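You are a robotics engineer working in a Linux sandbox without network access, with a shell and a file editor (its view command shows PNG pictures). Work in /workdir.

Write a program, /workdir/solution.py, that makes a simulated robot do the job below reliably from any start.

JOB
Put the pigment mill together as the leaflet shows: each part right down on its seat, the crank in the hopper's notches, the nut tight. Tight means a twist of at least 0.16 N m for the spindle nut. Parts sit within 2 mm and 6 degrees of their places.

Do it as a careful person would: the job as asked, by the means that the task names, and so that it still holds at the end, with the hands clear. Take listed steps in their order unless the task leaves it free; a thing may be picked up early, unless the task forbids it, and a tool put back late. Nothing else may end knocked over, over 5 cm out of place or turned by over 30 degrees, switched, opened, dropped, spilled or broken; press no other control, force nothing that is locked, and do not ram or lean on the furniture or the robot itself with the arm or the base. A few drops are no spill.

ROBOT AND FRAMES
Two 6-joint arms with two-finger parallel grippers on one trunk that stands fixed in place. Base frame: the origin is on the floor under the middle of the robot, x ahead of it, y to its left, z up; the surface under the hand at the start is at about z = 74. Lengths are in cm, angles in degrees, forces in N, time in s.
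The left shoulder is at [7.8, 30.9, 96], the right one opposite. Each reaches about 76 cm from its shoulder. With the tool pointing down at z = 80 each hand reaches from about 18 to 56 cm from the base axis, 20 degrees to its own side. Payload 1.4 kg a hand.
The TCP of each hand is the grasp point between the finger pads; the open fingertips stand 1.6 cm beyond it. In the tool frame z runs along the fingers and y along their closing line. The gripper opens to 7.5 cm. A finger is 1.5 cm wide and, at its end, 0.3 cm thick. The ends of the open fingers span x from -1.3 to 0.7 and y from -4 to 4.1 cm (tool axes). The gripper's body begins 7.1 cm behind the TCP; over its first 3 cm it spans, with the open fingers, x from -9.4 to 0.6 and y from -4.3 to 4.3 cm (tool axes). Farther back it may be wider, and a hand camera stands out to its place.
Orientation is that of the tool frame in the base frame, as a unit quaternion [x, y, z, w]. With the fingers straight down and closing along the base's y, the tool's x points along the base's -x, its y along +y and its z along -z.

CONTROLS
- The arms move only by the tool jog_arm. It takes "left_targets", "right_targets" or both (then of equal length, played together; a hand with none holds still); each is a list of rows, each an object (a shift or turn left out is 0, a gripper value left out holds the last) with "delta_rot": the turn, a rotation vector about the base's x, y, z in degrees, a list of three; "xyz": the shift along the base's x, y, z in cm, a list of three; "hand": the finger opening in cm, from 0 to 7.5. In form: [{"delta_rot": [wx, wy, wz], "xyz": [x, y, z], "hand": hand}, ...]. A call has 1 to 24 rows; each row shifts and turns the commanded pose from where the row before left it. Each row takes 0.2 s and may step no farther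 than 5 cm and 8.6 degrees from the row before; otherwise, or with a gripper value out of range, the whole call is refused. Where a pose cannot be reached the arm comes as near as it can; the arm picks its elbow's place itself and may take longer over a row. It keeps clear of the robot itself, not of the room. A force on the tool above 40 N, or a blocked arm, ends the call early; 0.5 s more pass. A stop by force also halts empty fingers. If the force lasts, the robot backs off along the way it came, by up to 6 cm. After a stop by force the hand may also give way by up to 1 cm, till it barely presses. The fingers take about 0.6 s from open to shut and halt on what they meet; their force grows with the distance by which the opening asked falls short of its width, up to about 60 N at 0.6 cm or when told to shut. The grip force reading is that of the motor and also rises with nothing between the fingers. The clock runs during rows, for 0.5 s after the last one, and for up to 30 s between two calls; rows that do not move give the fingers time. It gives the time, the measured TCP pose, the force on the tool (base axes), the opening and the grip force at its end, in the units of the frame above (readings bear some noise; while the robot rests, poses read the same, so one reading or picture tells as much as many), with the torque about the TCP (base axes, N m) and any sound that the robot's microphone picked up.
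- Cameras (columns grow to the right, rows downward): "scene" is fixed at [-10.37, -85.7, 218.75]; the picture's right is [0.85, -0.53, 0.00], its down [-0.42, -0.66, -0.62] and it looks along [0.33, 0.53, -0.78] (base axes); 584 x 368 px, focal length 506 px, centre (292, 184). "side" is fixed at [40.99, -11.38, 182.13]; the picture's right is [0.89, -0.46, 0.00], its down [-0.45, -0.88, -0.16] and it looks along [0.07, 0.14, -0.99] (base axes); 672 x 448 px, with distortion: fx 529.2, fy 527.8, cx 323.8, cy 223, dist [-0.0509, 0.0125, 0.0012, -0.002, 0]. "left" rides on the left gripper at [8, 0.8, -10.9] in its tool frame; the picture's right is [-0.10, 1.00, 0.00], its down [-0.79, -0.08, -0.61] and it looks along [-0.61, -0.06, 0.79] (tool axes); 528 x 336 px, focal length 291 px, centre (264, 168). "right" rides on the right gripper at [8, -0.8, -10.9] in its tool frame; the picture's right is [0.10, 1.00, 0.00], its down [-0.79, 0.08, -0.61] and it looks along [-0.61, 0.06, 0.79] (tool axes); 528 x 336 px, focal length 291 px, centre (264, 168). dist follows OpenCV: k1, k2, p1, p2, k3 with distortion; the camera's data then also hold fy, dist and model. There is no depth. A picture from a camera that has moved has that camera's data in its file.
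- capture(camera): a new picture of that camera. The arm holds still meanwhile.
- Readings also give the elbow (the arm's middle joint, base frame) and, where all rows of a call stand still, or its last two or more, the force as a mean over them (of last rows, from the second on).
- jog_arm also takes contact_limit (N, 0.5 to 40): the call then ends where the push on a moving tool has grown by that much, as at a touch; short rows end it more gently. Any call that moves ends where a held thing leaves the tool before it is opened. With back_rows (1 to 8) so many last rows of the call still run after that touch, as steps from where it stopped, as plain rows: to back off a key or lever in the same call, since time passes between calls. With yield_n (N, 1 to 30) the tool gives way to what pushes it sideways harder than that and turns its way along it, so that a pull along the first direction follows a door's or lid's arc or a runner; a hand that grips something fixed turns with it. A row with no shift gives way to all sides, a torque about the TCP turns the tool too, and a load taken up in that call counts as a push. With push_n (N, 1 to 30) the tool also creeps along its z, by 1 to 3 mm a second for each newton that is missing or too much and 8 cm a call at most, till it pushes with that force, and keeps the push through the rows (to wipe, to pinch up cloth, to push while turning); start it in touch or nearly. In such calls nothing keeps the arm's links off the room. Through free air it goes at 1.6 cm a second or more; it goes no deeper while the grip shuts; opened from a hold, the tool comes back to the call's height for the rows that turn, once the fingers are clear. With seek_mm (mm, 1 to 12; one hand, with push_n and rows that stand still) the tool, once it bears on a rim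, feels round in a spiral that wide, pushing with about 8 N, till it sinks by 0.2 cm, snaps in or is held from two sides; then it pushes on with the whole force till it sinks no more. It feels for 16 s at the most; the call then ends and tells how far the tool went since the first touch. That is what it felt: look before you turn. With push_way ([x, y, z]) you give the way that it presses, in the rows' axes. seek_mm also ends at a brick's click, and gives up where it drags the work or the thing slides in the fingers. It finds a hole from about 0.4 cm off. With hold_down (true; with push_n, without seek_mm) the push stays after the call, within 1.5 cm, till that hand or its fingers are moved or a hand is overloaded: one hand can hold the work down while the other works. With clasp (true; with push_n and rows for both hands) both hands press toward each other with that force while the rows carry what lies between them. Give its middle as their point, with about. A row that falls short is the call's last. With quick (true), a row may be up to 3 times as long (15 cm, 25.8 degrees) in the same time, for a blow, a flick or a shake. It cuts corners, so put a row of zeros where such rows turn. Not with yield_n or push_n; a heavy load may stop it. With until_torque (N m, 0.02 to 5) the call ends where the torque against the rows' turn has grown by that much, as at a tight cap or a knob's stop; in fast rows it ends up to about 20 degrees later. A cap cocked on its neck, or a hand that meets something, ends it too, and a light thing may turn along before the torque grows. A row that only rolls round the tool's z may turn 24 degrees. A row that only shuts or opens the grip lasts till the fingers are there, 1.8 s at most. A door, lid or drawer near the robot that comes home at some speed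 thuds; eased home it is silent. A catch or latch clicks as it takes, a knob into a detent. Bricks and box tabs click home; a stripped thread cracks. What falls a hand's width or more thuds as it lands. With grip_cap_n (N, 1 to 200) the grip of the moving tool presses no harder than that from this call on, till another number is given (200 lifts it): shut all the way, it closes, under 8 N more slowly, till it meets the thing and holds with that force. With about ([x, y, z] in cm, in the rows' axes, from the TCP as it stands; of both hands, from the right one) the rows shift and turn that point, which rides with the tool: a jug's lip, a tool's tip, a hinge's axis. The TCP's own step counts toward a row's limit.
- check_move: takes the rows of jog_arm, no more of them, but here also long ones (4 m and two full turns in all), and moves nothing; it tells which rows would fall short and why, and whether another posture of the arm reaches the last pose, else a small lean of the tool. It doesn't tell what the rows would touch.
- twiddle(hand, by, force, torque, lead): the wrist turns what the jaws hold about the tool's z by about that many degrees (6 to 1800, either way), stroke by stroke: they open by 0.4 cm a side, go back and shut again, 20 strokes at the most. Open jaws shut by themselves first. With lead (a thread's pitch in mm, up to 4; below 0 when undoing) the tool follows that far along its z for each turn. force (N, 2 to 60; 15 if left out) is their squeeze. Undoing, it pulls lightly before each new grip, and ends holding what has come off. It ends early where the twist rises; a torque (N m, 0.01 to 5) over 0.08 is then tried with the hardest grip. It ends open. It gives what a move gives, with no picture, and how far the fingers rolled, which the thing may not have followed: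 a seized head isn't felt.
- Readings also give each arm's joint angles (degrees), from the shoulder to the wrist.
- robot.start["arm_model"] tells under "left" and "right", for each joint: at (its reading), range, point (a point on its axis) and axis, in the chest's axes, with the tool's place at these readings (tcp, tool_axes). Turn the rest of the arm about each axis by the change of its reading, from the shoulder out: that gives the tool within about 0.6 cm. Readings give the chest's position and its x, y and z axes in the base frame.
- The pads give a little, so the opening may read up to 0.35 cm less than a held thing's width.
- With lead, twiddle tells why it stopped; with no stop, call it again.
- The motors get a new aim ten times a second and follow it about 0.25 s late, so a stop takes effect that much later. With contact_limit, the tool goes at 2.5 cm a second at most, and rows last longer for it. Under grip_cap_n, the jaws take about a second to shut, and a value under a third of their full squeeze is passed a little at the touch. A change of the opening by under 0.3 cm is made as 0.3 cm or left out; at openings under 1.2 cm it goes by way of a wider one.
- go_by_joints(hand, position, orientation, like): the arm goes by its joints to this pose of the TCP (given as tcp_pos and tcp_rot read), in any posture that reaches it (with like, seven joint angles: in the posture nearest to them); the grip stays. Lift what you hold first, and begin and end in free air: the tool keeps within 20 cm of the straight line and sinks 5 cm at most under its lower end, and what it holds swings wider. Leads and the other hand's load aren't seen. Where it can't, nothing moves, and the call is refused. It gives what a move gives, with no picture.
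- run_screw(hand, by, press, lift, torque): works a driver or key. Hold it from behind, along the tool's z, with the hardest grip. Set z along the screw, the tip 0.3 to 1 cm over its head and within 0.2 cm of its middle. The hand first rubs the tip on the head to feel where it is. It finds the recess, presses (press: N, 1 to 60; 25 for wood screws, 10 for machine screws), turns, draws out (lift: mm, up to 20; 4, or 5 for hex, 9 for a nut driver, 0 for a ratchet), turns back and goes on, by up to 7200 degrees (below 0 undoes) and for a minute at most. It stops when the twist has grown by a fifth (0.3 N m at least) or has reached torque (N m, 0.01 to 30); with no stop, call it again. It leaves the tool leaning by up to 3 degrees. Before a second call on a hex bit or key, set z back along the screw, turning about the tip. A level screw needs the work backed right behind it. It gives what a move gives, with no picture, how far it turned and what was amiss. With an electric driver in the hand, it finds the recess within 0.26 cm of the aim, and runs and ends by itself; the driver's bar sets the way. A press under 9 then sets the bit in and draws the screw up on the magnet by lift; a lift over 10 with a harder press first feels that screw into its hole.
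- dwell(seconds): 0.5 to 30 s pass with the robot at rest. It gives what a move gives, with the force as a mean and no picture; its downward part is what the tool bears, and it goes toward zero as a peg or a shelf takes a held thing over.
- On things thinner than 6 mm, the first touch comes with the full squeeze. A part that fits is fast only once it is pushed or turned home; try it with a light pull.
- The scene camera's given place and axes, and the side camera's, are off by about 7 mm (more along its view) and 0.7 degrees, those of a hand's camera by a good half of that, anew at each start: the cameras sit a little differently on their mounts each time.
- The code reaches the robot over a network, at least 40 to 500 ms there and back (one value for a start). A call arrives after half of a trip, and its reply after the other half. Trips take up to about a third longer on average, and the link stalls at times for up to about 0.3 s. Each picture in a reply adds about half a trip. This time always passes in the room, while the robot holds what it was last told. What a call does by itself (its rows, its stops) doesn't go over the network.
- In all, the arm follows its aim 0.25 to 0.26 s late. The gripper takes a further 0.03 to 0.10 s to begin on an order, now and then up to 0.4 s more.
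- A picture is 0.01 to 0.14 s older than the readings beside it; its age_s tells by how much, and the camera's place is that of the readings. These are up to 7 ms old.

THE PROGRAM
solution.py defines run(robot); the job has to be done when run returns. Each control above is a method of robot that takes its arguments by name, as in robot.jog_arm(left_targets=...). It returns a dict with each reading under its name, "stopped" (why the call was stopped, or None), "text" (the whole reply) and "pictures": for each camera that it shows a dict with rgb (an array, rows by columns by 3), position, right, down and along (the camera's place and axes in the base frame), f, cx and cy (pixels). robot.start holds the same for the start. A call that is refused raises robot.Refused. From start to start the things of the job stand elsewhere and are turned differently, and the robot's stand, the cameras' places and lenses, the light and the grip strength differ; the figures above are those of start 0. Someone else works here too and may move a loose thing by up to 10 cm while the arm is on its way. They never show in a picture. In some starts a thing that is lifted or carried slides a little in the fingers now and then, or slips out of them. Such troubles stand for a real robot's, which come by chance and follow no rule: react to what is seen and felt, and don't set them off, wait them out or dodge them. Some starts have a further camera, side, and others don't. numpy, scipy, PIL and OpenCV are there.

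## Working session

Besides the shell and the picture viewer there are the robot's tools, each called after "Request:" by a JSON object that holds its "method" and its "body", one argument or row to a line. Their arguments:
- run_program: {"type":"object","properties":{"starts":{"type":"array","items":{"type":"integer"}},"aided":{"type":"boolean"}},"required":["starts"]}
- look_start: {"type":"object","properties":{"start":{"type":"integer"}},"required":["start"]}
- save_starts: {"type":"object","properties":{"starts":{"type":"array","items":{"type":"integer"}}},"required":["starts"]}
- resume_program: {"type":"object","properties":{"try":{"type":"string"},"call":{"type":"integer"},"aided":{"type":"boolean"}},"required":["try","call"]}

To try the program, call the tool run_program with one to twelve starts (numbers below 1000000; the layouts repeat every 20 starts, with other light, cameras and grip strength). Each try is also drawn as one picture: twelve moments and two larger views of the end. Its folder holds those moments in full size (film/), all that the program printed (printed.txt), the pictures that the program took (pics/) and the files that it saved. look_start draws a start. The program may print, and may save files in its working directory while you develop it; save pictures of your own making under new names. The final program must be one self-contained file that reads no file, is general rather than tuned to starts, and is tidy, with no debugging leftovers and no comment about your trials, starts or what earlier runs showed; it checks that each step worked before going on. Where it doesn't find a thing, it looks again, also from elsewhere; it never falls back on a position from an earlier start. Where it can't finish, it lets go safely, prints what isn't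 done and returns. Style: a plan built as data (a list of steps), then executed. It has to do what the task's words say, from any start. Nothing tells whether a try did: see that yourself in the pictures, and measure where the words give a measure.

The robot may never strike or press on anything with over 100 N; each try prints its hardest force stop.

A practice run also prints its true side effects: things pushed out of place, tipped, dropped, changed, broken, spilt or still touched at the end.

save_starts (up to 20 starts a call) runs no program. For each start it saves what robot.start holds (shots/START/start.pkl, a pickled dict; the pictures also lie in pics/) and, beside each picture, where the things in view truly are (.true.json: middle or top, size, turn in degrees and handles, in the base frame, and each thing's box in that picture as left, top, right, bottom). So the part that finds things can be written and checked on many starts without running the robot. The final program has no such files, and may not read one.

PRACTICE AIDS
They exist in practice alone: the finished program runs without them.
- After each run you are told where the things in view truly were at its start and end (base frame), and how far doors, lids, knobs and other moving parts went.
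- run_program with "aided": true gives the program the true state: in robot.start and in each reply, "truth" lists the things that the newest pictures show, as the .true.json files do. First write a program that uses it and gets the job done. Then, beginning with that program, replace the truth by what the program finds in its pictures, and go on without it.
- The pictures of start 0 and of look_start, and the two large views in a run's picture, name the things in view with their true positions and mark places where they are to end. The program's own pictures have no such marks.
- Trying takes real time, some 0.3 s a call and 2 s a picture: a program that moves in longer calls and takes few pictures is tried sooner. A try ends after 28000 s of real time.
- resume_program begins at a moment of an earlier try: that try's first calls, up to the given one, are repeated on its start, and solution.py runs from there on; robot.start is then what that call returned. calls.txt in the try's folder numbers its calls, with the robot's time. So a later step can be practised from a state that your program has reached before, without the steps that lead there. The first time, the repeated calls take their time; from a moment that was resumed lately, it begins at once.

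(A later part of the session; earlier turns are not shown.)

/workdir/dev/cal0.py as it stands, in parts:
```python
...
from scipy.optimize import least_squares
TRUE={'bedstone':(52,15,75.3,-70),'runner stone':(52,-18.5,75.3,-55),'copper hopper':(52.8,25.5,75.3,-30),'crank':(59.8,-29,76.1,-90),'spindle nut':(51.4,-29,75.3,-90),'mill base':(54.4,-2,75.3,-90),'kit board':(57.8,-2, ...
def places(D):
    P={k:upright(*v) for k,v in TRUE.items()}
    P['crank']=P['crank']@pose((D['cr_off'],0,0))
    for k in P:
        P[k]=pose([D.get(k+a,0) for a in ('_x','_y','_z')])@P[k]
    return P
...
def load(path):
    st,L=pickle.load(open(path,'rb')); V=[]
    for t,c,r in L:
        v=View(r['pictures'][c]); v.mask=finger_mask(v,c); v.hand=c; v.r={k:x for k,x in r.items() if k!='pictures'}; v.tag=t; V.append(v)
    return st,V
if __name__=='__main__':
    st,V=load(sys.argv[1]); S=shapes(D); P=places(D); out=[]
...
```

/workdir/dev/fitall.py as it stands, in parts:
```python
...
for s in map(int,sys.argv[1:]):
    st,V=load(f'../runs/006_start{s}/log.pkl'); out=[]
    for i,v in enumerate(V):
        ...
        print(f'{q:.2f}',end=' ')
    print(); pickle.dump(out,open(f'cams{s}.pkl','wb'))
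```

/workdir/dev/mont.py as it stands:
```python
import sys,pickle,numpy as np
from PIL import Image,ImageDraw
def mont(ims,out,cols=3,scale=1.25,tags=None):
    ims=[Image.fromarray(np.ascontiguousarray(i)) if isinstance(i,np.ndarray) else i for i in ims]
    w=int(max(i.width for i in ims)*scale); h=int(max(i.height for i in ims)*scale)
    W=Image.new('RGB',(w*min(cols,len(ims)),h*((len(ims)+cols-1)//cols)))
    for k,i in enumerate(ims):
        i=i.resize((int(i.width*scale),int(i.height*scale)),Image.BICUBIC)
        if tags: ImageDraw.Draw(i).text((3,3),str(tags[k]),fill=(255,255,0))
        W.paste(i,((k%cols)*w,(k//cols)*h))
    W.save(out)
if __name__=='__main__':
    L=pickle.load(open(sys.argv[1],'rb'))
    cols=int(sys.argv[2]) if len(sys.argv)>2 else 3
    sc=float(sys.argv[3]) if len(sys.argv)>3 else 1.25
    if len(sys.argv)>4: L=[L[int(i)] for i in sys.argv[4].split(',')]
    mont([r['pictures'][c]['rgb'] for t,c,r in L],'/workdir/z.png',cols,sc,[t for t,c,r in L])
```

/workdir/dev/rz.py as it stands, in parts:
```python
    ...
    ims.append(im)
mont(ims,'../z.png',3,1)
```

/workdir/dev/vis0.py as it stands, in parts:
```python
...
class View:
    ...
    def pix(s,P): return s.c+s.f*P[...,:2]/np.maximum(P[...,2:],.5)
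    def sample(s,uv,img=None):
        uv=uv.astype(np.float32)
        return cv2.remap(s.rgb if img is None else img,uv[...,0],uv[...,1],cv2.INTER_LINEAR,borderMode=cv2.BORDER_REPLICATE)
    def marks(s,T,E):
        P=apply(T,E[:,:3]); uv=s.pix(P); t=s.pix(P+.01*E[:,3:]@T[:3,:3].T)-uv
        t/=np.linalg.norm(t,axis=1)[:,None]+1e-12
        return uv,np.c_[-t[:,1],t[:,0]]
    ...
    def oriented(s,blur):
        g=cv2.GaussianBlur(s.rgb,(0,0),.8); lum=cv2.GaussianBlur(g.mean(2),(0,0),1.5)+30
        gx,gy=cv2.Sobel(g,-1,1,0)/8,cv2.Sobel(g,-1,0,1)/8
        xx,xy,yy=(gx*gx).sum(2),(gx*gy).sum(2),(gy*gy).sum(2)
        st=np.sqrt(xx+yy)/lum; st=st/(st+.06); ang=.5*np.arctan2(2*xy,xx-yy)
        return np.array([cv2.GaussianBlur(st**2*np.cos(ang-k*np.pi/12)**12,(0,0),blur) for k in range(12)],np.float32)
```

```bash
mkdir -p /workdir/dev/src; cd /workdir/dev/src; cat > a_geom.py <<'EOF'
"""Puts the pigment mill together.

Both hand cameras fit the outlines of the parts to their pictures. One Kalman filter holds
the poses of all parts together with the errors of the arms, so every picture also
calibrates the arms. One hand carries a part while the other one watches from the side.
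Units: cm, degrees. A part's frame has its origin in the middle of its underside.
"""
import math

import cv2
import numpy as np
from scipy.ndimage import gaussian_filter1d
from scipy.spatial.transform import Rotation

DEG = math.pi / 180


# ---------------------------------------------------------------- geometry

def turn(vector):
    return cv2.Rodrigues(np.asarray(vector, float) * DEG)[0]


def turn_of(R):
    return Rotation.from_matrix(R).as_rotvec() / DEG


def pose(p=(0, 0, 0), R=np.eye(3)):
    T = np.eye(4)
    T[:3, :3], T[:3, 3] = R, p
    return T


def twist(x):
    return pose(x[:3], turn(x[3:]))


def upright(p, yaw=0.0):
    return pose(p, turn((0, 0, yaw)))


def inv(T):
    return pose(-T[:3, :3].T @ T[:3, 3], T[:3, :3].T)


def apply(T, points):
    return np.asarray(points, float) @ T[:3, :3].T + T[:3, 3]


def between(A, B):
    """Shift and turn, in base axes, that lead from pose A to pose B."""
    return np.r_[B[:3, 3] - A[:3, 3], turn_of(B[:3, :3] @ A[:3, :3].T)]


def moved(T, step):
    return pose(T[:3, 3] + step[:3], turn(step[3:]) @ T[:3, :3])


def raised(T, height):
    return pose((0, 0, height)) @ T


def yaw_of(T):
    return math.atan2(T[1, 0] - T[0, 1], T[0, 0] + T[1, 1]) / DEG


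def tilt_of(T):
    return math.acos(min(1.0, T[2, 2])) / DEG


def wrap(angle, period=360):
    return (angle + period / 2) % period - period / 2


def norm(v):
    return float(np.linalg.norm(v))


def tool_axes(heading, lean):
    """Fingers that lean from straight down toward the heading; the camera trails behind."""
    return turn((0, 0, heading)) @ turn((0, -lean, 0)) @ np.diag([-1.0, 1.0, -1.0])


EOF
cat > b_shapes.py <<'EOF'
# ---------------------------------------------------------------- shapes
# An edge is an array of samples: a point and its tangent in each row.

SPACING = 0.3


def line(p, q, n=None):
    p, q = np.array(p, float), np.array(q, float)
    n = n or max(2, round(norm(q - p) / SPACING))
    along = (np.arange(n) + 0.8) / (n + 0.6)
    return np.c_[p + np.outer(along, q - p), np.tile((q - p) / norm(q - p), (n, 1))]


def ring(r, z, x=0.0, n=None):
    a = np.linspace(0, 2 * math.pi, n or int(np.clip(20 * r, 12, 72)), endpoint=False)
    return np.c_[x + r * np.cos(a), r * np.sin(a), 0 * a + z, -np.sin(a), np.cos(a), 0 * a]


def corners(half):
    return [(half, half), (-half, half), (-half, -half), (half, -half)]


def square(half, z):
    c = corners(half)
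    return np.vstack([line((*c[i - 1], z), (*c[i], z), 6) for i in range(4)])


def posts(half, z0, z1):
    return np.vstack([line((*c, z0), (*c, z1), 3) for c in corners(half)])


class Block:
    def __init__(self, xs, half_y, zs):
        self.xs, self.half_y, self.zs = xs, half_y, zs

    def holds(self, P, grow):
        return ((P[..., 0] > self.xs[0] - grow) & (P[..., 0] < self.xs[1] + grow)
                & (abs(P[..., 1]) < self.half_y + grow)
                & (P[..., 2] > self.zs[0] - grow) & (P[..., 2] < self.zs[1] + grow))

    def silhouette(self, eye):
        return []


class Lathe:
    """A round solid, given by its (radius, height) profile from the bottom up."""

    def __init__(self, *profile, x=0.0):
        self.r, self.z = np.array(profile, float).T
        self.x = x

    def holds(self, P, grow):
        r = np.interp(P[..., 2], self.z, self.r) + grow
        return ((P[..., 2] > self.z[0] - grow) & (P[..., 2] < self.z[-1] + grow)
                & ((P[..., 0] - self.x) ** 2 + P[..., 1] ** 2 < r * r))

    def silhouette(self, eye):
        r, z = np.r_[0, self.r, 0], np.r_[self.z[0], self.z, self.z[-1]]
        dr, dz = np.diff(r), np.diff(z)
        edges = []
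        for i in range(1, len(r) - 1):
            E = ring(r[i], z[i], self.x)
            ray = eye - E[:, :3]
            outward = ray[:, 0] * E[:, 4] - ray[:, 1] * E[:, 3]
            below, above = (dz[k] * outward - dr[k] * ray[:, 2] for k in (i - 1, i))
            edges.append(E[below * above < 0])
        distance, bearing = math.hypot(eye[0] - self.x, eye[1]), math.atan2(eye[1], eye[0] - self.x)
        for i in range(1, len(r) - 2):
            at_eye = r[i] + dr[i] / dz[i] * (eye[2] - z[i])
            if dz[i] > 0.35 and abs(at_eye) < distance:
                for a in bearing + np.array([1, -1]) * math.acos(at_eye / distance):
                    edges.append(line(*[(self.x + r[k] * math.cos(a), r[k] * math.sin(a), z[k])
                                        for k in (i, i + 1)]))
        return edges


class Shape:
    """Solids, less the holes, plus the inserts; creases are edges that show from any side."""

    def __init__(self, solids, holes=(), inserts=(), creases=(), middle=(0, 0, 0), radius=3.0):
        self.solids, self.holes, self.inserts = list(solids), list(holes), list(inserts)
        self.creases, self.middle, self.radius = list(creases), np.array(middle, float), radius

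    def holds(self, P, grow):
        inside = np.any([s.holds(P, grow) for s in self.solids], axis=0)
        for hole in self.holes:
            inside &= ~hole.holds(P, -grow)
        for insert in self.inserts:
            inside |= insert.holds(P, grow)
        return inside

    def outline(self, eye):
        edges = [e for s in self.solids + self.inserts for e in s.silhouette(eye)]
        E = np.vstack(self.creases + edges)
        E = E[self.holds(E[:, :3], 0.08)]
        return E[np.unique(E.round(2), axis=0, return_index=True)[1]]

    def hides(self, P, eye, grow):
        """Which of the points lie behind this shape, seen from the eye."""
        length = np.linalg.norm(eye - P, axis=1)
        ray = (eye - P) / length[:, None]
        nearest = ((self.middle - P) * ray).sum(1)
        half = np.sqrt(np.maximum(self.radius ** 2 + nearest ** 2 - ((self.middle - P) ** 2).sum(1), 0))
        first, last = np.maximum(nearest - half, 0.05), np.minimum(nearest + half, length)
        hit = last > first
        steps = first[hit, None] + (last - first)[hit, None] * np.linspace(0, 1, 70) ** 1.3
        hit[hit] = self.holds(P[hit, None] + ray[hit, None] * steps[..., None], grow).any(1)
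        return hit


EOF
cd ..; cat > dims.py <<'EOF'
import numpy as np, math
def make(ns,D):
    globals().update({k:ns[k] for k in('Shape','Lathe','Block','ring','square','posts','line')})
    d=type('D',(),D); S={}
    S['mill base']=Shape([Lathe((d.foot_r,0),(d.foot_r,d.foot_h),(d.foot_r1,d.foot_h1),(d.waist_r,d.waist_z0),(d.waist_r1,d.waist_z1),(d.dish_r,d.dish_z0),(d.dish_r,d.dish_z))],
        [Lathe((d.dish_ri,d.floor),(d.dish_ri,9))],
        [Block((-d.boss,d.boss),d.boss,(4,d.boss_z)),Lathe((d.sp_r,d.boss_z),(d.sp_r,d.sp_z),(d.tip_r,d.tip_z))],
        [ring(d.dish_r,d.dish_z),ring(d.dish_ri,d.dish_z),ring(d.dish_ri,d.floor),square(d.boss,d.floor),square(d.boss,d.boss_z),posts(d.boss,d.floor,d.boss_z)],(0,0,6),8.6)
    def stone(r,h,c,r2,h2): return Lathe((r-.1,0),(r,c),(r,h),(r2,h2))
    S['bedstone']=Shape([stone(d.bed_r,d.bed_h,d.bed_c,d.bed_r2,d.bed_h2)],[Block((-d.bed_sq,d.bed_sq),d.bed_sq,(-1,9))],[],[ring(d.bed_r,d.bed_h),square(d.bed_sq,d.bed_sqz)],(0,0,1),3.1)
    S['runner stone']=Shape([stone(d.run_r,d.run_h,d.run_c,d.run_r2,d.run_h2),Block((-d.run_sq,d.run_sq),d.run_sq,(2,d.run_z))],[Lathe((d.run_hole,-1),(d.run_hole,9))],[],
        [ring(d.run_r,d.run_h),square(d.run_sq,d.run_h2),square(d.run_sq,d.run_z),posts(d.run_sq,d.run_h2,d.run_z),ring(d.run_hole,d.run_hz)],(0,0,1.2),3.2)
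    xn=math.sqrt(((d.hop_r+d.hop_ri)/2)**2-d.hop_n**2)
    S['copper hopper']=Shape([Lathe((d.hop_r0,0),(d.hop_r,d.hop_h))],[Lathe((d.hop_r0-.2,d.hop_f),(d.hop_ri,d.hop_h+.1)),Block((-9,9),d.hop_n,(d.hop_nz,9)),Block((-d.hop_sq,d.hop_sq),d.hop_sq,(-1,2))],[],
        [ring(d.hop_ri,d.hop_h),square(d.hop_sq,d.hop_f)]+[line((i*xn,j*d.hop_n,d.hop_nz),(i*xn,j*d.hop_n,d.hop_h),4) for i in(1,-1) for j in(1,-1)]+[line((i*d.hop_nx,-.7,d.hop_nz),(i*d.hop_nx,.7,d.hop_nz),5) for i in(1,-1)],(0,0,1.7),3.4)
    S['spindle nut']=Shape([Lathe((d.nut_r0,0),(d.nut_r0,d.nut_z0-.1),(d.nut_r,d.nut_z0),(d.nut_r,d.nut_z1),(d.nut_r2,d.nut_h))],[Lathe((d.nut_hole,-1),(d.nut_hole,9))],[],[ring(d.nut_r2,d.nut_h),ring(d.nut_hole,d.nut_h)],(0,0,.8),1.9)
    x0=d.cw_x+1.4
    S['crank']=Shape([Block((d.cw_x,d.bar_x),d.bar_w,(0,d.bar_h)),Lathe((d.cw_r,d.cw_z0),(d.cw_r,d.cw_h),(d.cw_r2,d.cw_h2),x=d.cw_x),Lathe((d.kn_r0,d.bar_h),(d.kn_r1,d.kn_z1),(d.kn_r2,d.kn_z2),(d.kn_r3,d.kn_h),x=d.kn_x)],[Lathe((d.cr_hole,-1),(d.cr_hole,9))],[],
        [line((x0,j*d.bar_w,z),(d.bar_x,j*d.bar_w,z),24) for j in(1,-1) for z in(0,d.bar_h)]+[line((d.bar_x,-d.bar_w,z),(d.bar_x,d.bar_w,z),4) for z in(0,d.bar_h)]+[line((d.bar_x,j*d.bar_w,0),(d.bar_x,j*d.bar_w,d.bar_h),3) for j in(1,-1)]+[ring(d.cw_r,d.cw_h,d.cw_x),ring(d.cr_hole,d.bar_h)],(.6,0,1.5),7.6)
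    return S
D=dict(foot_r=5.8,foot_h=.7,foot_r1=5.5,foot_h1=.98,waist_r=2.2,waist_z0=2.1,waist_r1=2.0,waist_z1=3.2,dish_r=5.,dish_z0=4.2,dish_z=5.3,dish_ri=4.66,floor=4.6,boss=.79,boss_z=5.55,sp_r=.39,sp_z=13.7,tip_r=.15,tip_z=14.1,
 bed_r=2.8,bed_h=1.88,bed_c=.1,bed_r2=2.68,bed_h2=2.,bed_sq=.82,bed_sqz=1.87,
 run_r=2.8,run_h=2.08,run_c=.1,run_r2=2.68,run_h2=2.2,run_sq=.87,run_z=2.93,run_hole=.42,run_hz=2.98,
 hop_r0=2.7,hop_r=2.83,hop_ri=2.64,hop_h=3.38,hop_n=.86,hop_nz=2.8,hop_nx=2.65,hop_f=.3,hop_sq=.92,
 nut_r0=.9,nut_z0=.5,nut_r=1.6,nut_z1=1.33,nut_r2=1.48,nut_h=1.47,nut_hole=.38,
 cw_x=-4.7,cw_r=1.6,cw_z0=.1,cw_h=1.,cw_r2=1.42,cw_h2=1.17,bar_x=7.45,bar_w=.75,bar_h=.78,kn_x=6.6,kn_r0=.78,kn_r1=.88,kn_z1=2.8,kn_r2=.74,kn_z2=3.78,kn_r3=.45,kn_h=3.98,cr_hole=.45,cr_off=-.58)
EOF
cat > cal2.py <<'EOF'
# dimension fit: residual-driven, by moving each number and re-projecting to the nearest model point
import sys,json,os,pickle
ns={}; exec(open('src/a_geom.py').read()+open('src/b_shapes.py').read(),ns)
import dims, cal0
from cal0 import *
from scipy.spatial import cKDTree
D=dims.D
if os.path.exists('dims2.json'): D.update(json.load(open('dims2.json')))
board=ns['Shape']([ns['Block']((-37,37),10,(-1.3,0))],creases=[line((-37,j*10,0),(37,j*10,0),40) for j in(1,-1)]+[line((j*37,-10,0),(j*37,10,0),14) for j in(1,-1)],radius=39)
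def mk(D): return {**dims.make(ns,D),'kit board':board}
def pts(v,C,S,P,k,vis=True):
    eye=apply(inv(P[k]),C[:3,3]); E=S[k].outline(eye); E=np.c_[apply(P[k],E[:,:3]),E[:,3:]@P[k][:3,:3].T]
    if not vis: return E
    Pc=apply(inv(C),E[:,:3]); E=E[(Pc[:,2]>4)&v.free(v.pix(Pc))]
    for j in S:
        if len(E) and j!='kit board': E=E[~S[j].hides(apply(inv(P[j]),E[:,:3]),apply(inv(P[j]),C[:3,3]),-.03)]
    return E
OWN={'foot':'mill base','wais':'mill base','dish':'mill base','floo':'mill base','boss':'mill base','sp_':'mill base','tip':'mill base','bed':'bedstone','run':'runner stone','hop':'copper hopper','nut':'spindle nut','cw':'crank','bar':'crank','kn':'crank','cr':'crank','spindle nut':'spindle nut','copper':'copper hopper'}
def owner(k): return [o for p,o in OWN.items() if k.startswith(p)][0]
def bundle(V,Cs,free,sched):
    for reach in sched:
        S=mk(D);P=places(D); Sd=[]
        for k in free:
            D2=dict(D); D2[k]=D2.get(k,0)+.004; Sd.append((mk(D2),places(D2),owner(k)))
        H=np.zeros((len(free),)*2); g=np.zeros(len(free)); keep=[]; allr=[]
        for v,C in zip(V,Cs):
            Es={k:pts(v,C,S,P,k) for k in S}; E=np.vstack(list(Es.values())); who=np.concatenate([[k]*len(e) for k,e in Es.items()])
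            uv,n=v.marks(inv(C),E); off,w=v.edges(uv,n,reach); w=w/(1+(off/(reach/2))**2); allr.append(off[w>.2])
            Jc=np.array([((v.pix(apply(inv(C@twist(np.eye(6)[i]*.01)),E[:,:3]))-uv)*n).sum(1)/.01 for i in range(6)]).T
            Jd=np.zeros((len(E),len(free)))
            for i,(S2,P2,k) in enumerate(Sd):
                m=who==k
                if m.sum()==0: continue
                E2=pts(v,C,S2,P2,k,False); dist,j=cKDTree(E2).query(E[m])
                Jd[m,i]=((v.pix(apply(inv(C),E2[j,:3]))-uv[m])*n[m]).sum(1)/.004*(dist<.02)
            A=Jc.T@(Jc*w[:,None])+np.eye(6)*.5; B=Jc.T@(Jd*w[:,None]); a=Jc.T@(w*off)
            H+=Jd.T@(Jd*w[:,None])-B.T@np.linalg.solve(A,B); g+=Jd.T@(w*off)-B.T@np.linalg.solve(A,a); keep.append((A,B,a))
        dx=np.linalg.solve(H+np.eye(len(free))*3000,g)
        for k,d in zip(free,dx): D[k]=D.get(k,0)+d
        for i,(A,B,a) in enumerate(keep): Cs[i]=Cs[i]@twist(np.linalg.solve(A,a-B@dx))
        print(reach,np.median(abs(np.concatenate(allr))).round(3),end='; ',flush=True)
    print(); print({k:round(float(D[k]),2) for k in free})
if __name__=='__main__':
    V=[];Cs=[]
    for s in (0,1,3):
        vs=load(f'../runs/006_start{s}/log.pkl')[1]; cs=pickle.load(open(f'cams{s}.pkl','rb'))
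        for v,c in zip(vs,cs):
            if v.tag not in('c2','m3','o1') and not(s==0 and v.tag=='b4'): V.append(v);Cs.append(c)
    if os.path.exists('camsall.pkl'): Cs=pickle.load(open('camsall.pkl','rb'))
    free=[k for k in dims.D if k not in('bed_h2','run_r2','bed_r2','cr_off') and ' ' not in k and not k.startswith('crank')]+['crank_z','crank_x','crank_y']
    bundle(V,Cs,free,eval(sys.argv[1]))
    json.dump(D,open('dims2.json','w')); pickle.dump(Cs,open('camsall.pkl','wb'))
EOF
export OMP_NUM_THREADS=1 OPENBLAS_NUM_THREADS=1; time python3 cal2.py "[2,1.5,1.5,1,1,1,1,1]"
```

```text
2 0.316; 1.5 0.201; 1.5 0.191; 1 0.174; 1 0.169; 1 0.167; 1 0.166; 1 0.166; 
{'foot_r': 5.75, 'foot_h': 0.78, 'foot_r1': 5.56, 'foot_h1': 0.92, 'waist_r': 2.35, 'waist_z0': 2.0, 'waist_r1': 2.02, 'waist_z1': 3.05, 'dish_r': 4.97, 'dish_z0': 4.18, 'dish_z': 5.37, 'dish_ri': 4.67, 'floor': 4.64, 'boss': 0.8, 'boss_z': 5.58, 'sp_r': 0.38, 'sp_z': 13.72, 'tip_r': 0.14, 'tip_z': 14.12, 'bed_r': 2.79, 'bed_h': 1.89, 'bed_c': 0.11, 'bed_sq': 0.82, 'bed_sqz': 1.87, 'run_r': 2.79, 'run_h': 2.09, 'run_c': 0.1, 'run_h2': 2.23, 'run_sq': 0.9, 'run_z': 2.85, 'run_hole': 0.39, 'run_hz': 3.0, 'hop_r0': 2.62, 'hop_r': 2.86, 'hop_ri': 2.68, 'hop_h': 3.41, 'hop_n': 0.88, 'hop_nz': 2.86, 'hop_nx': 2.68, 'hop_f': 0.25, 'hop_sq': 0.89, 'nut_r0': 0.79, 'nut_z0': 0.55, 'nut_r': 1.57, 'nut_z1': 1.36, 'nut_r2': 1.5, 'nut_h': 1.5, 'nut_hole': 0.39, 'cw_x': -4.78, 'cw_r': 1.57, 'cw_z0': 0.13, 'cw_h': 0.94, 'cw_r2': 1.4, 'cw_h2': 1.13, 'bar_x': 7.36, 'bar_w': 0.74, 'bar_h': 0.74, 'kn_x': 6.52, 'kn_r0': 0.73, 'kn_r1': 0.87, 'kn_z1': 2.83, 'kn_r2': 0.74, 'kn_z2': 3.75, 'kn_r3': 0.42, 'kn_h': 3.98, 'cr_hole': 0.42, 'crank_z': 0.05, 'crank_x': 0.0, 'crank_y': -0.08}
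real	0m45.311s
user	0m44.842s
sys	0m0.331s
```

```bash
cd /workdir/dev; cat > show2.py <<'EOF'
from cal2 import *
V=[]
for s in (0,1,3):
    for v in load(f'../runs/006_start{s}/log.pkl')[1]:
        if v.tag not in('c2','m3','o1') and not(s==0 and v.tag=='b4'): v.s=s; V.append(v)
Cs=pickle.load(open('camsall.pkl','rb')); S=mk(D);P=places(D)
if __name__=='__main__':
    ims=[]
    for s,hand,tag,k,z,h in eval(sys.argv[1]):
        i=[i for i,v in enumerate(V) if (v.s,v.hand[0],v.tag)==(s,hand,tag)][0]; v=V[i]; C=Cs[i]
        im=cv2.resize((255*(v.rgb/255)**.7).astype(np.uint8),None,fx=4,fy=4,interpolation=cv2.INTER_CUBIC)
        E=pts(v,C,S,P,k); uv,n=v.marks(inv(C),E); off,w=v.edges(uv,n,1)
        for p,o,ww in zip(uv,off,w): cv2.circle(im,tuple(np.round(((p+.5)*4-.5)*16).astype(int)),18,(0,255,0) if ww>.2 and abs(o)<.7 else (255,0,0),-1,cv2.LINE_AA,4)
        c=v.pix(apply(inv(C)@P[k],np.array(z if isinstance(z,tuple) else (0,0,z),float)))*4
        ims.append(cv2.resize(cv2.getRectSubPix(im,(8*h,8*h),tuple(c)),(520,520),interpolation=cv2.INTER_AREA)[::-1,::-1])
    mont(ims,'../z.png',3,1)
EOF
python3 show2.py "[(3,'r','m6','mill base',6,100),(3,'r','r2','runner stone',1.5,60),(3,'l','b2','bedstone',1,60),(3,'l','h2','copper hopper',2,60),(3,'r','n2','spindle nut',1,40),(3,'r','c3','crank',(1,0,1),115)]"
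cat > colors.py <<'EOF'
from show2 import *
np.set_printoptions(suppress=True,precision=2,linewidth=200)
R={}
for v,C in zip(V,Cs):
    if v.tag[0] not in 'om': continue
    def col(k,P0):
        X=apply(P[k],np.array(P0,float)); Pc=apply(inv(C),X); ok=(Pc[:,2]>4)&v.free(v.pix(Pc))
        for j in S: ok&=~S[j].hides(apply(inv(P[j]),X),apply(inv(P[j]),C[:3,3]),-.03)
        return np.median(v.sample(v.pix(Pc[ok])[None])[0],0) if ok.sum()>2 else None
    rg=ns['ring']
    b=col('kit board',[(x,y,0) for x in range(-34,35,4) for y in(-8,0,4,8)])
    for n,k,P0 in [('dish','mill base',rg(3,4.64)),('bedtop','bedstone',rg(2,2)),('bedside','bedstone',rg(2.8,1)),('runtop','runner stone',rg(2,2.23)),('runside','runner stone',rg(2.8,1)),('hopside','copper hopper',rg(2.8,2)),('hopin','copper hopper',rg(2.55,2)),('nuttop','spindle nut',rg(1,1.5)),('nutside','spindle nut',rg(1.6,1)),('cw','crank',rg(.8,1.15,-4.7)),('knob','crank',rg(.88,2.5,6.5))]:
        c=col(k,P0[:,:3])
        if c is not None and b is not None:
            l=np.log((c+8)/(b+8)); R.setdefault(n,[]).append([l.mean(),l[0]-l[1],l[2]-l[1]])
    if b is not None: l=np.log(b+8); R.setdefault('board',[]).append([l.mean(),l[0]-l[1],l[2]-l[1]])
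for n,a in R.items(): a=np.array(a); print(n,len(a),np.median(a,0),a.min(0),a.max(0))
EOF
python3 colors.py
```

```text
dish 46 [-0.37 -0.3   0.69] [-0.41 -0.32  0.64] [-0.29 -0.29  0.73]
bedtop 28 [-0.25 -0.17  0.32] [-0.3  -0.18  0.29] [-0.18 -0.15  0.36]
bedside 29 [-1.02 -0.06  0.16] [-1.52 -0.08 -0.06] [-0.63  0.08  0.22]
runtop 35 [ 0.33 -0.11  0.14] [ 0.18 -0.15  0.12] [ 0.44 -0.09  0.17]
runside 30 [-0.55  0.03 -0.04] [-0.88 -0.01 -0.15] [-0.23  0.1   0.04]
hopside 30 [-0.89  0.52 -0.44] [-1.02  0.1  -0.5 ] [-0.42  0.56 -0.06]
hopin 22 [-1.92  0.74 -0.39] [-2.11  0.64 -0.68] [-1.57  0.8  -0.23]
nuttop 27 [-1.12  0.27 -0.58] [-1.25  0.16 -0.7 ] [-0.59  0.32 -0.38]
nutside 29 [-0.8   0.23 -0.64] [-0.95  0.07 -0.78] [-0.36  0.26 -0.06]
cw 17 [-0.95 -0.13  0.32] [-1.03 -0.16  0.19] [-0.83 -0.06  0.36]
knob 21 [-1.06  0.21 -0.06] [-1.24  0.17 -0.11] [-0.96  0.25  0.03]
board 54 [ 5.1   0.17 -0.21] [ 4.89  0.14 -0.26] [ 5.25  0.23 -0.17]
```

View /workdir/z.png

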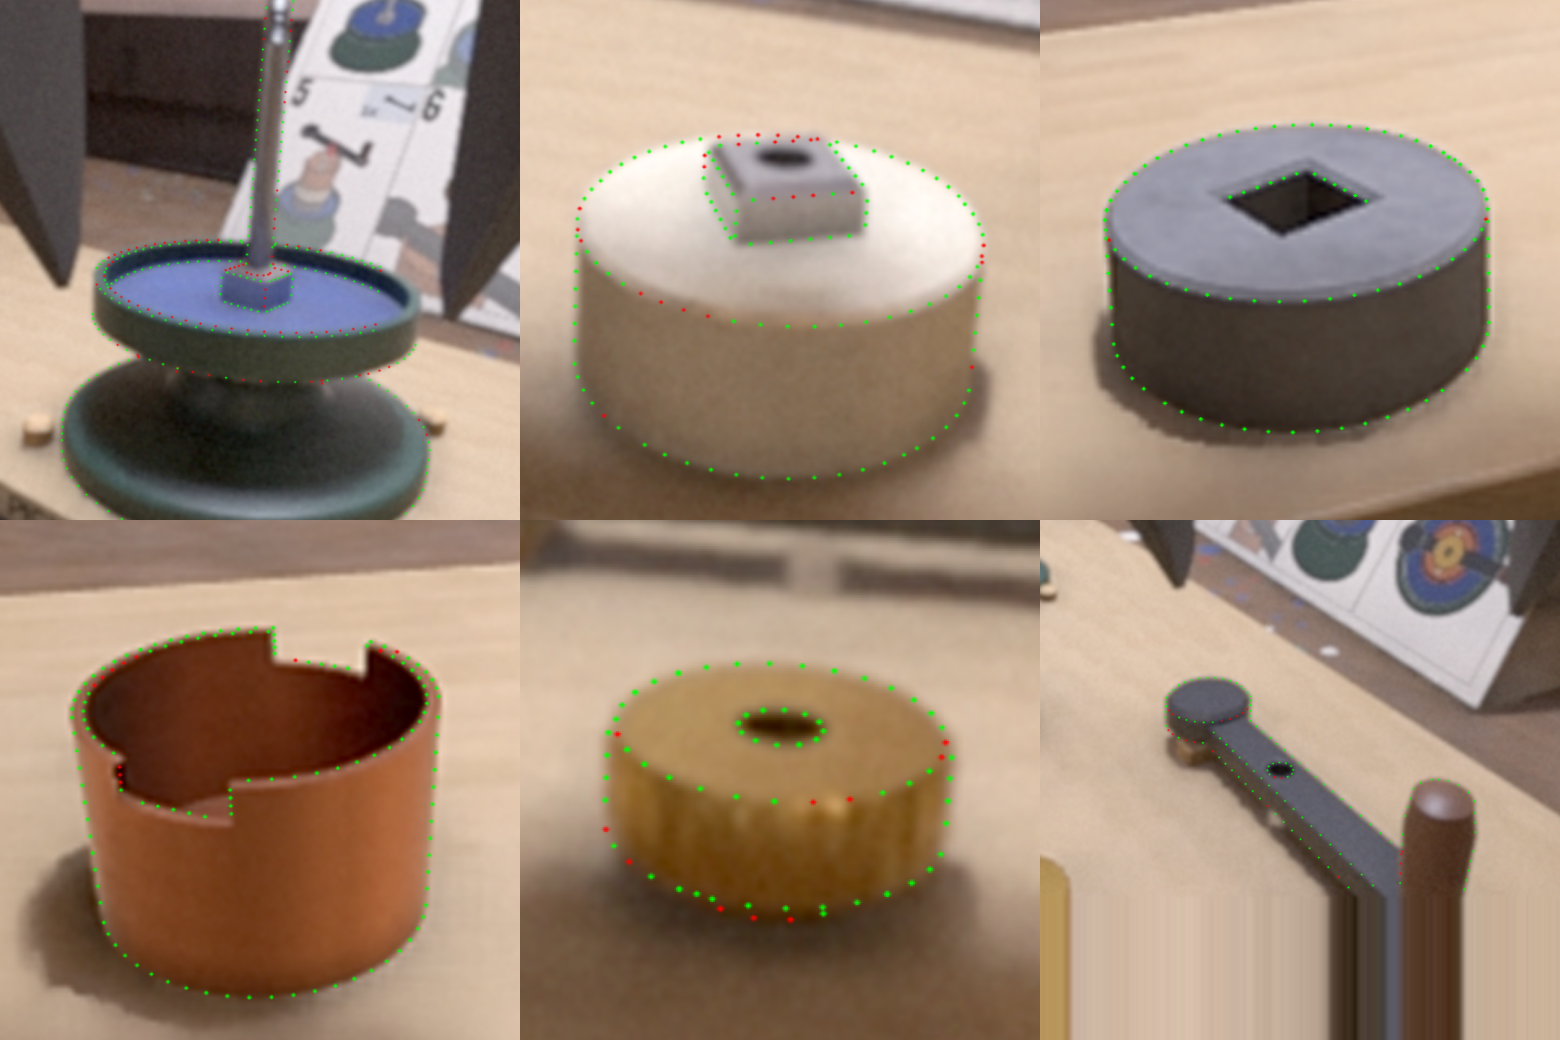

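```bash
cd /workdir/dev; cat > fing.py <<'EOF'
from vis0 import *
import pickle
from mont import mont
from scipy.optimize import least_squares
np.set_printoptions(suppress=True,precision=2,linewidth=200)
Z=np.array([1.6,.6,-.6,-2.5,-5.0])
def model(x,w):
    t,xf,yi,xn=x[:5],x[5:10],x[10:12],x[12:14]; E=[]
    for s in(1,-1):
        for i in range(4):
            n=int(4*(Z[i]-Z[i+1]))
            E.append(line(*[(np.interp(Z[k],[-5,1.6],xn[::-1]),s*(w/2+t[k]),Z[k]) for k in(i,i+1)],n))
            if w>1: E.append(line(*[(xf[k],s*(w/2+np.interp(Z[k],[-5,1.6],yi[::-1])),Z[k]) for k in(i,i+1)],n))
        E.append(line((xn[0],s*(w/2+yi[0]),1.6),(xn[0],s*(w/2+t[0]),1.6),2))
    return np.vstack(E)
V=[];M=[]
def add(r,h,k):
    v=View(r['pictures'][h]); v.w_=r[h+'_grip_width']; v.k=k; V.append(v)
    if k==len(M):
        s=1 if h=='left' else -1
        R=np.array([[-.1*s,1,0],[-.79,-.08*s,-.61],[-.61,-.06*s,.79]]).T; u,_,vv=np.linalg.svd(R); M.append(pose((8,.8*s,-10.9),u@vv))
st,L=pickle.load(open('../runs/007_start1/log.pkl','rb'))
for t,c,r in L:
    if t[0]=='w': add(r,c,0 if c=='right' else 1)
for s in range(2,20):
    d=pickle.load(open(f'../shots/{s}/start.pkl','rb'))
    for h in('right','left'): add(d,h,len(M))
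x=np.array([.3,.5,.9,1.6,2.44, -.5,-1.1,-1.9,-3.3,-5.5, 0,.35, .6,.55]); x0=x.copy(); m=np.zeros((len(M),6))
for k in range(len(M)):
    v=[v for v in V if v.k==k][0]; O=v.oriented(1.5); E=model(x,v.w_); rng=np.random.default_rng(0); best=(0,0)
    uv,n=v.marks(inv(M[k]),E); o=np.round(np.arctan2(n[:,1],n[:,0])*12/np.pi).astype(int)%12; c=np.zeros(6)
    for sg in(.45,.15):
        Zs=c+rng.normal(size=(600,6))*sg; sc=[]
        for z in Zs:
            uv=v.pix(apply(inv(M[k]@twist(z)),E[:,:3])).round().astype(int); sc.append(O[o,uv[:,1].clip(0,335),uv[:,0].clip(0,527)].mean())
        c=Zs[np.argmax(sc)]
    m[k]=c
for reach in(3,3,2,2,1.5,1.5,1,1,1,1):
    H=np.diag(np.r_[np.full(14,3.),np.full(m.size,1/.4**2)]); g=-H@np.r_[x-x0,m.ravel()]; H[12,12]+=1e4; g[12]-=1e4*(x[12]-.6); rs=[]
    for v in V:
        T=inv(M[v.k]@twist(m[v.k])); E=model(x,v.w_); uv,n=v.marks(T,E); off,w=v.edges(uv,n,reach); w=w*(uv[:,1]<268)/(1+(off/(reach/2))**2); rs.append(off[w>.2])
        J=np.zeros((len(E),len(g)))
        for i in range(14): J[:,i]=((v.pix(apply(T,model(x+np.eye(14)[i]*.01,v.w_)[:,:3]))-uv)*n).sum(1)/.01
        for i in range(6): J[:,14+6*v.k+i]=((v.pix(apply(inv(M[v.k]@twist(m[v.k]+np.eye(6)[i]*.01)),E[:,:3]))-uv)*n).sum(1)/.01
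        H+=J.T@(J*w[:,None]); g+=J.T@(w*off)
    d=np.linalg.solve(H,g); x+=d[:14]; m+=d[14:].reshape(-1,6); print(np.median(abs(np.concatenate(rs))).round(2),end=' ')
print('\nt',x[:5],'far',x[5:10],'inner',x[10:12],'near',x[12:]); print(m[:2],m[0::2].mean(0),m[1::2].mean(0),m.std(0))
ims=[]
for i in(0,3,7,12,15,30):
    v=V[i]; im=cv2.resize((255*(v.rgb/255)**.6).astype(np.uint8),None,fx=2,fy=2,interpolation=cv2.INTER_CUBIC)
    uv,n=v.marks(inv(M[v.k]@twist(m[v.k])),model(x,v.w_)); off,w=v.edges(uv,n,1)
    for p,o,ww in zip(uv,off,w): cv2.circle(im,tuple(np.round(((p+.5)*2-.5)*16).astype(int)),18,(0,255,0) if ww>.2 and abs(o)<.7 else (255,0,0),-1,cv2.LINE_AA,4)
    ims.append(im[220:600,80:980])
mont(ims,'../z.png',2,1)
EOF
python3 fing.py
```

```text
1.23 0.38 0.16 0.15 0.15 0.15 0.14 0.14 0.14 0.14 
t [0.24 0.46 0.63 1.41 2.52] far [-0.44 -1.61 -2.58 -4.09 -5.84] inner [-0.03  0.21] near [0.6  0.49]
[[ 0.3  -0.33  0.11 -0.35  0.16  0.01]
 [-0.36 -0.2   1.06  0.24  0.08 -0.29]] [-0.01 -0.07  0.06 -0.04 -0.01  0.11] [-0.03 -0.03  0.14  0.05  0.05 -0.06] [0.22 0.24 0.44 0.2  0.12 0.24]
```

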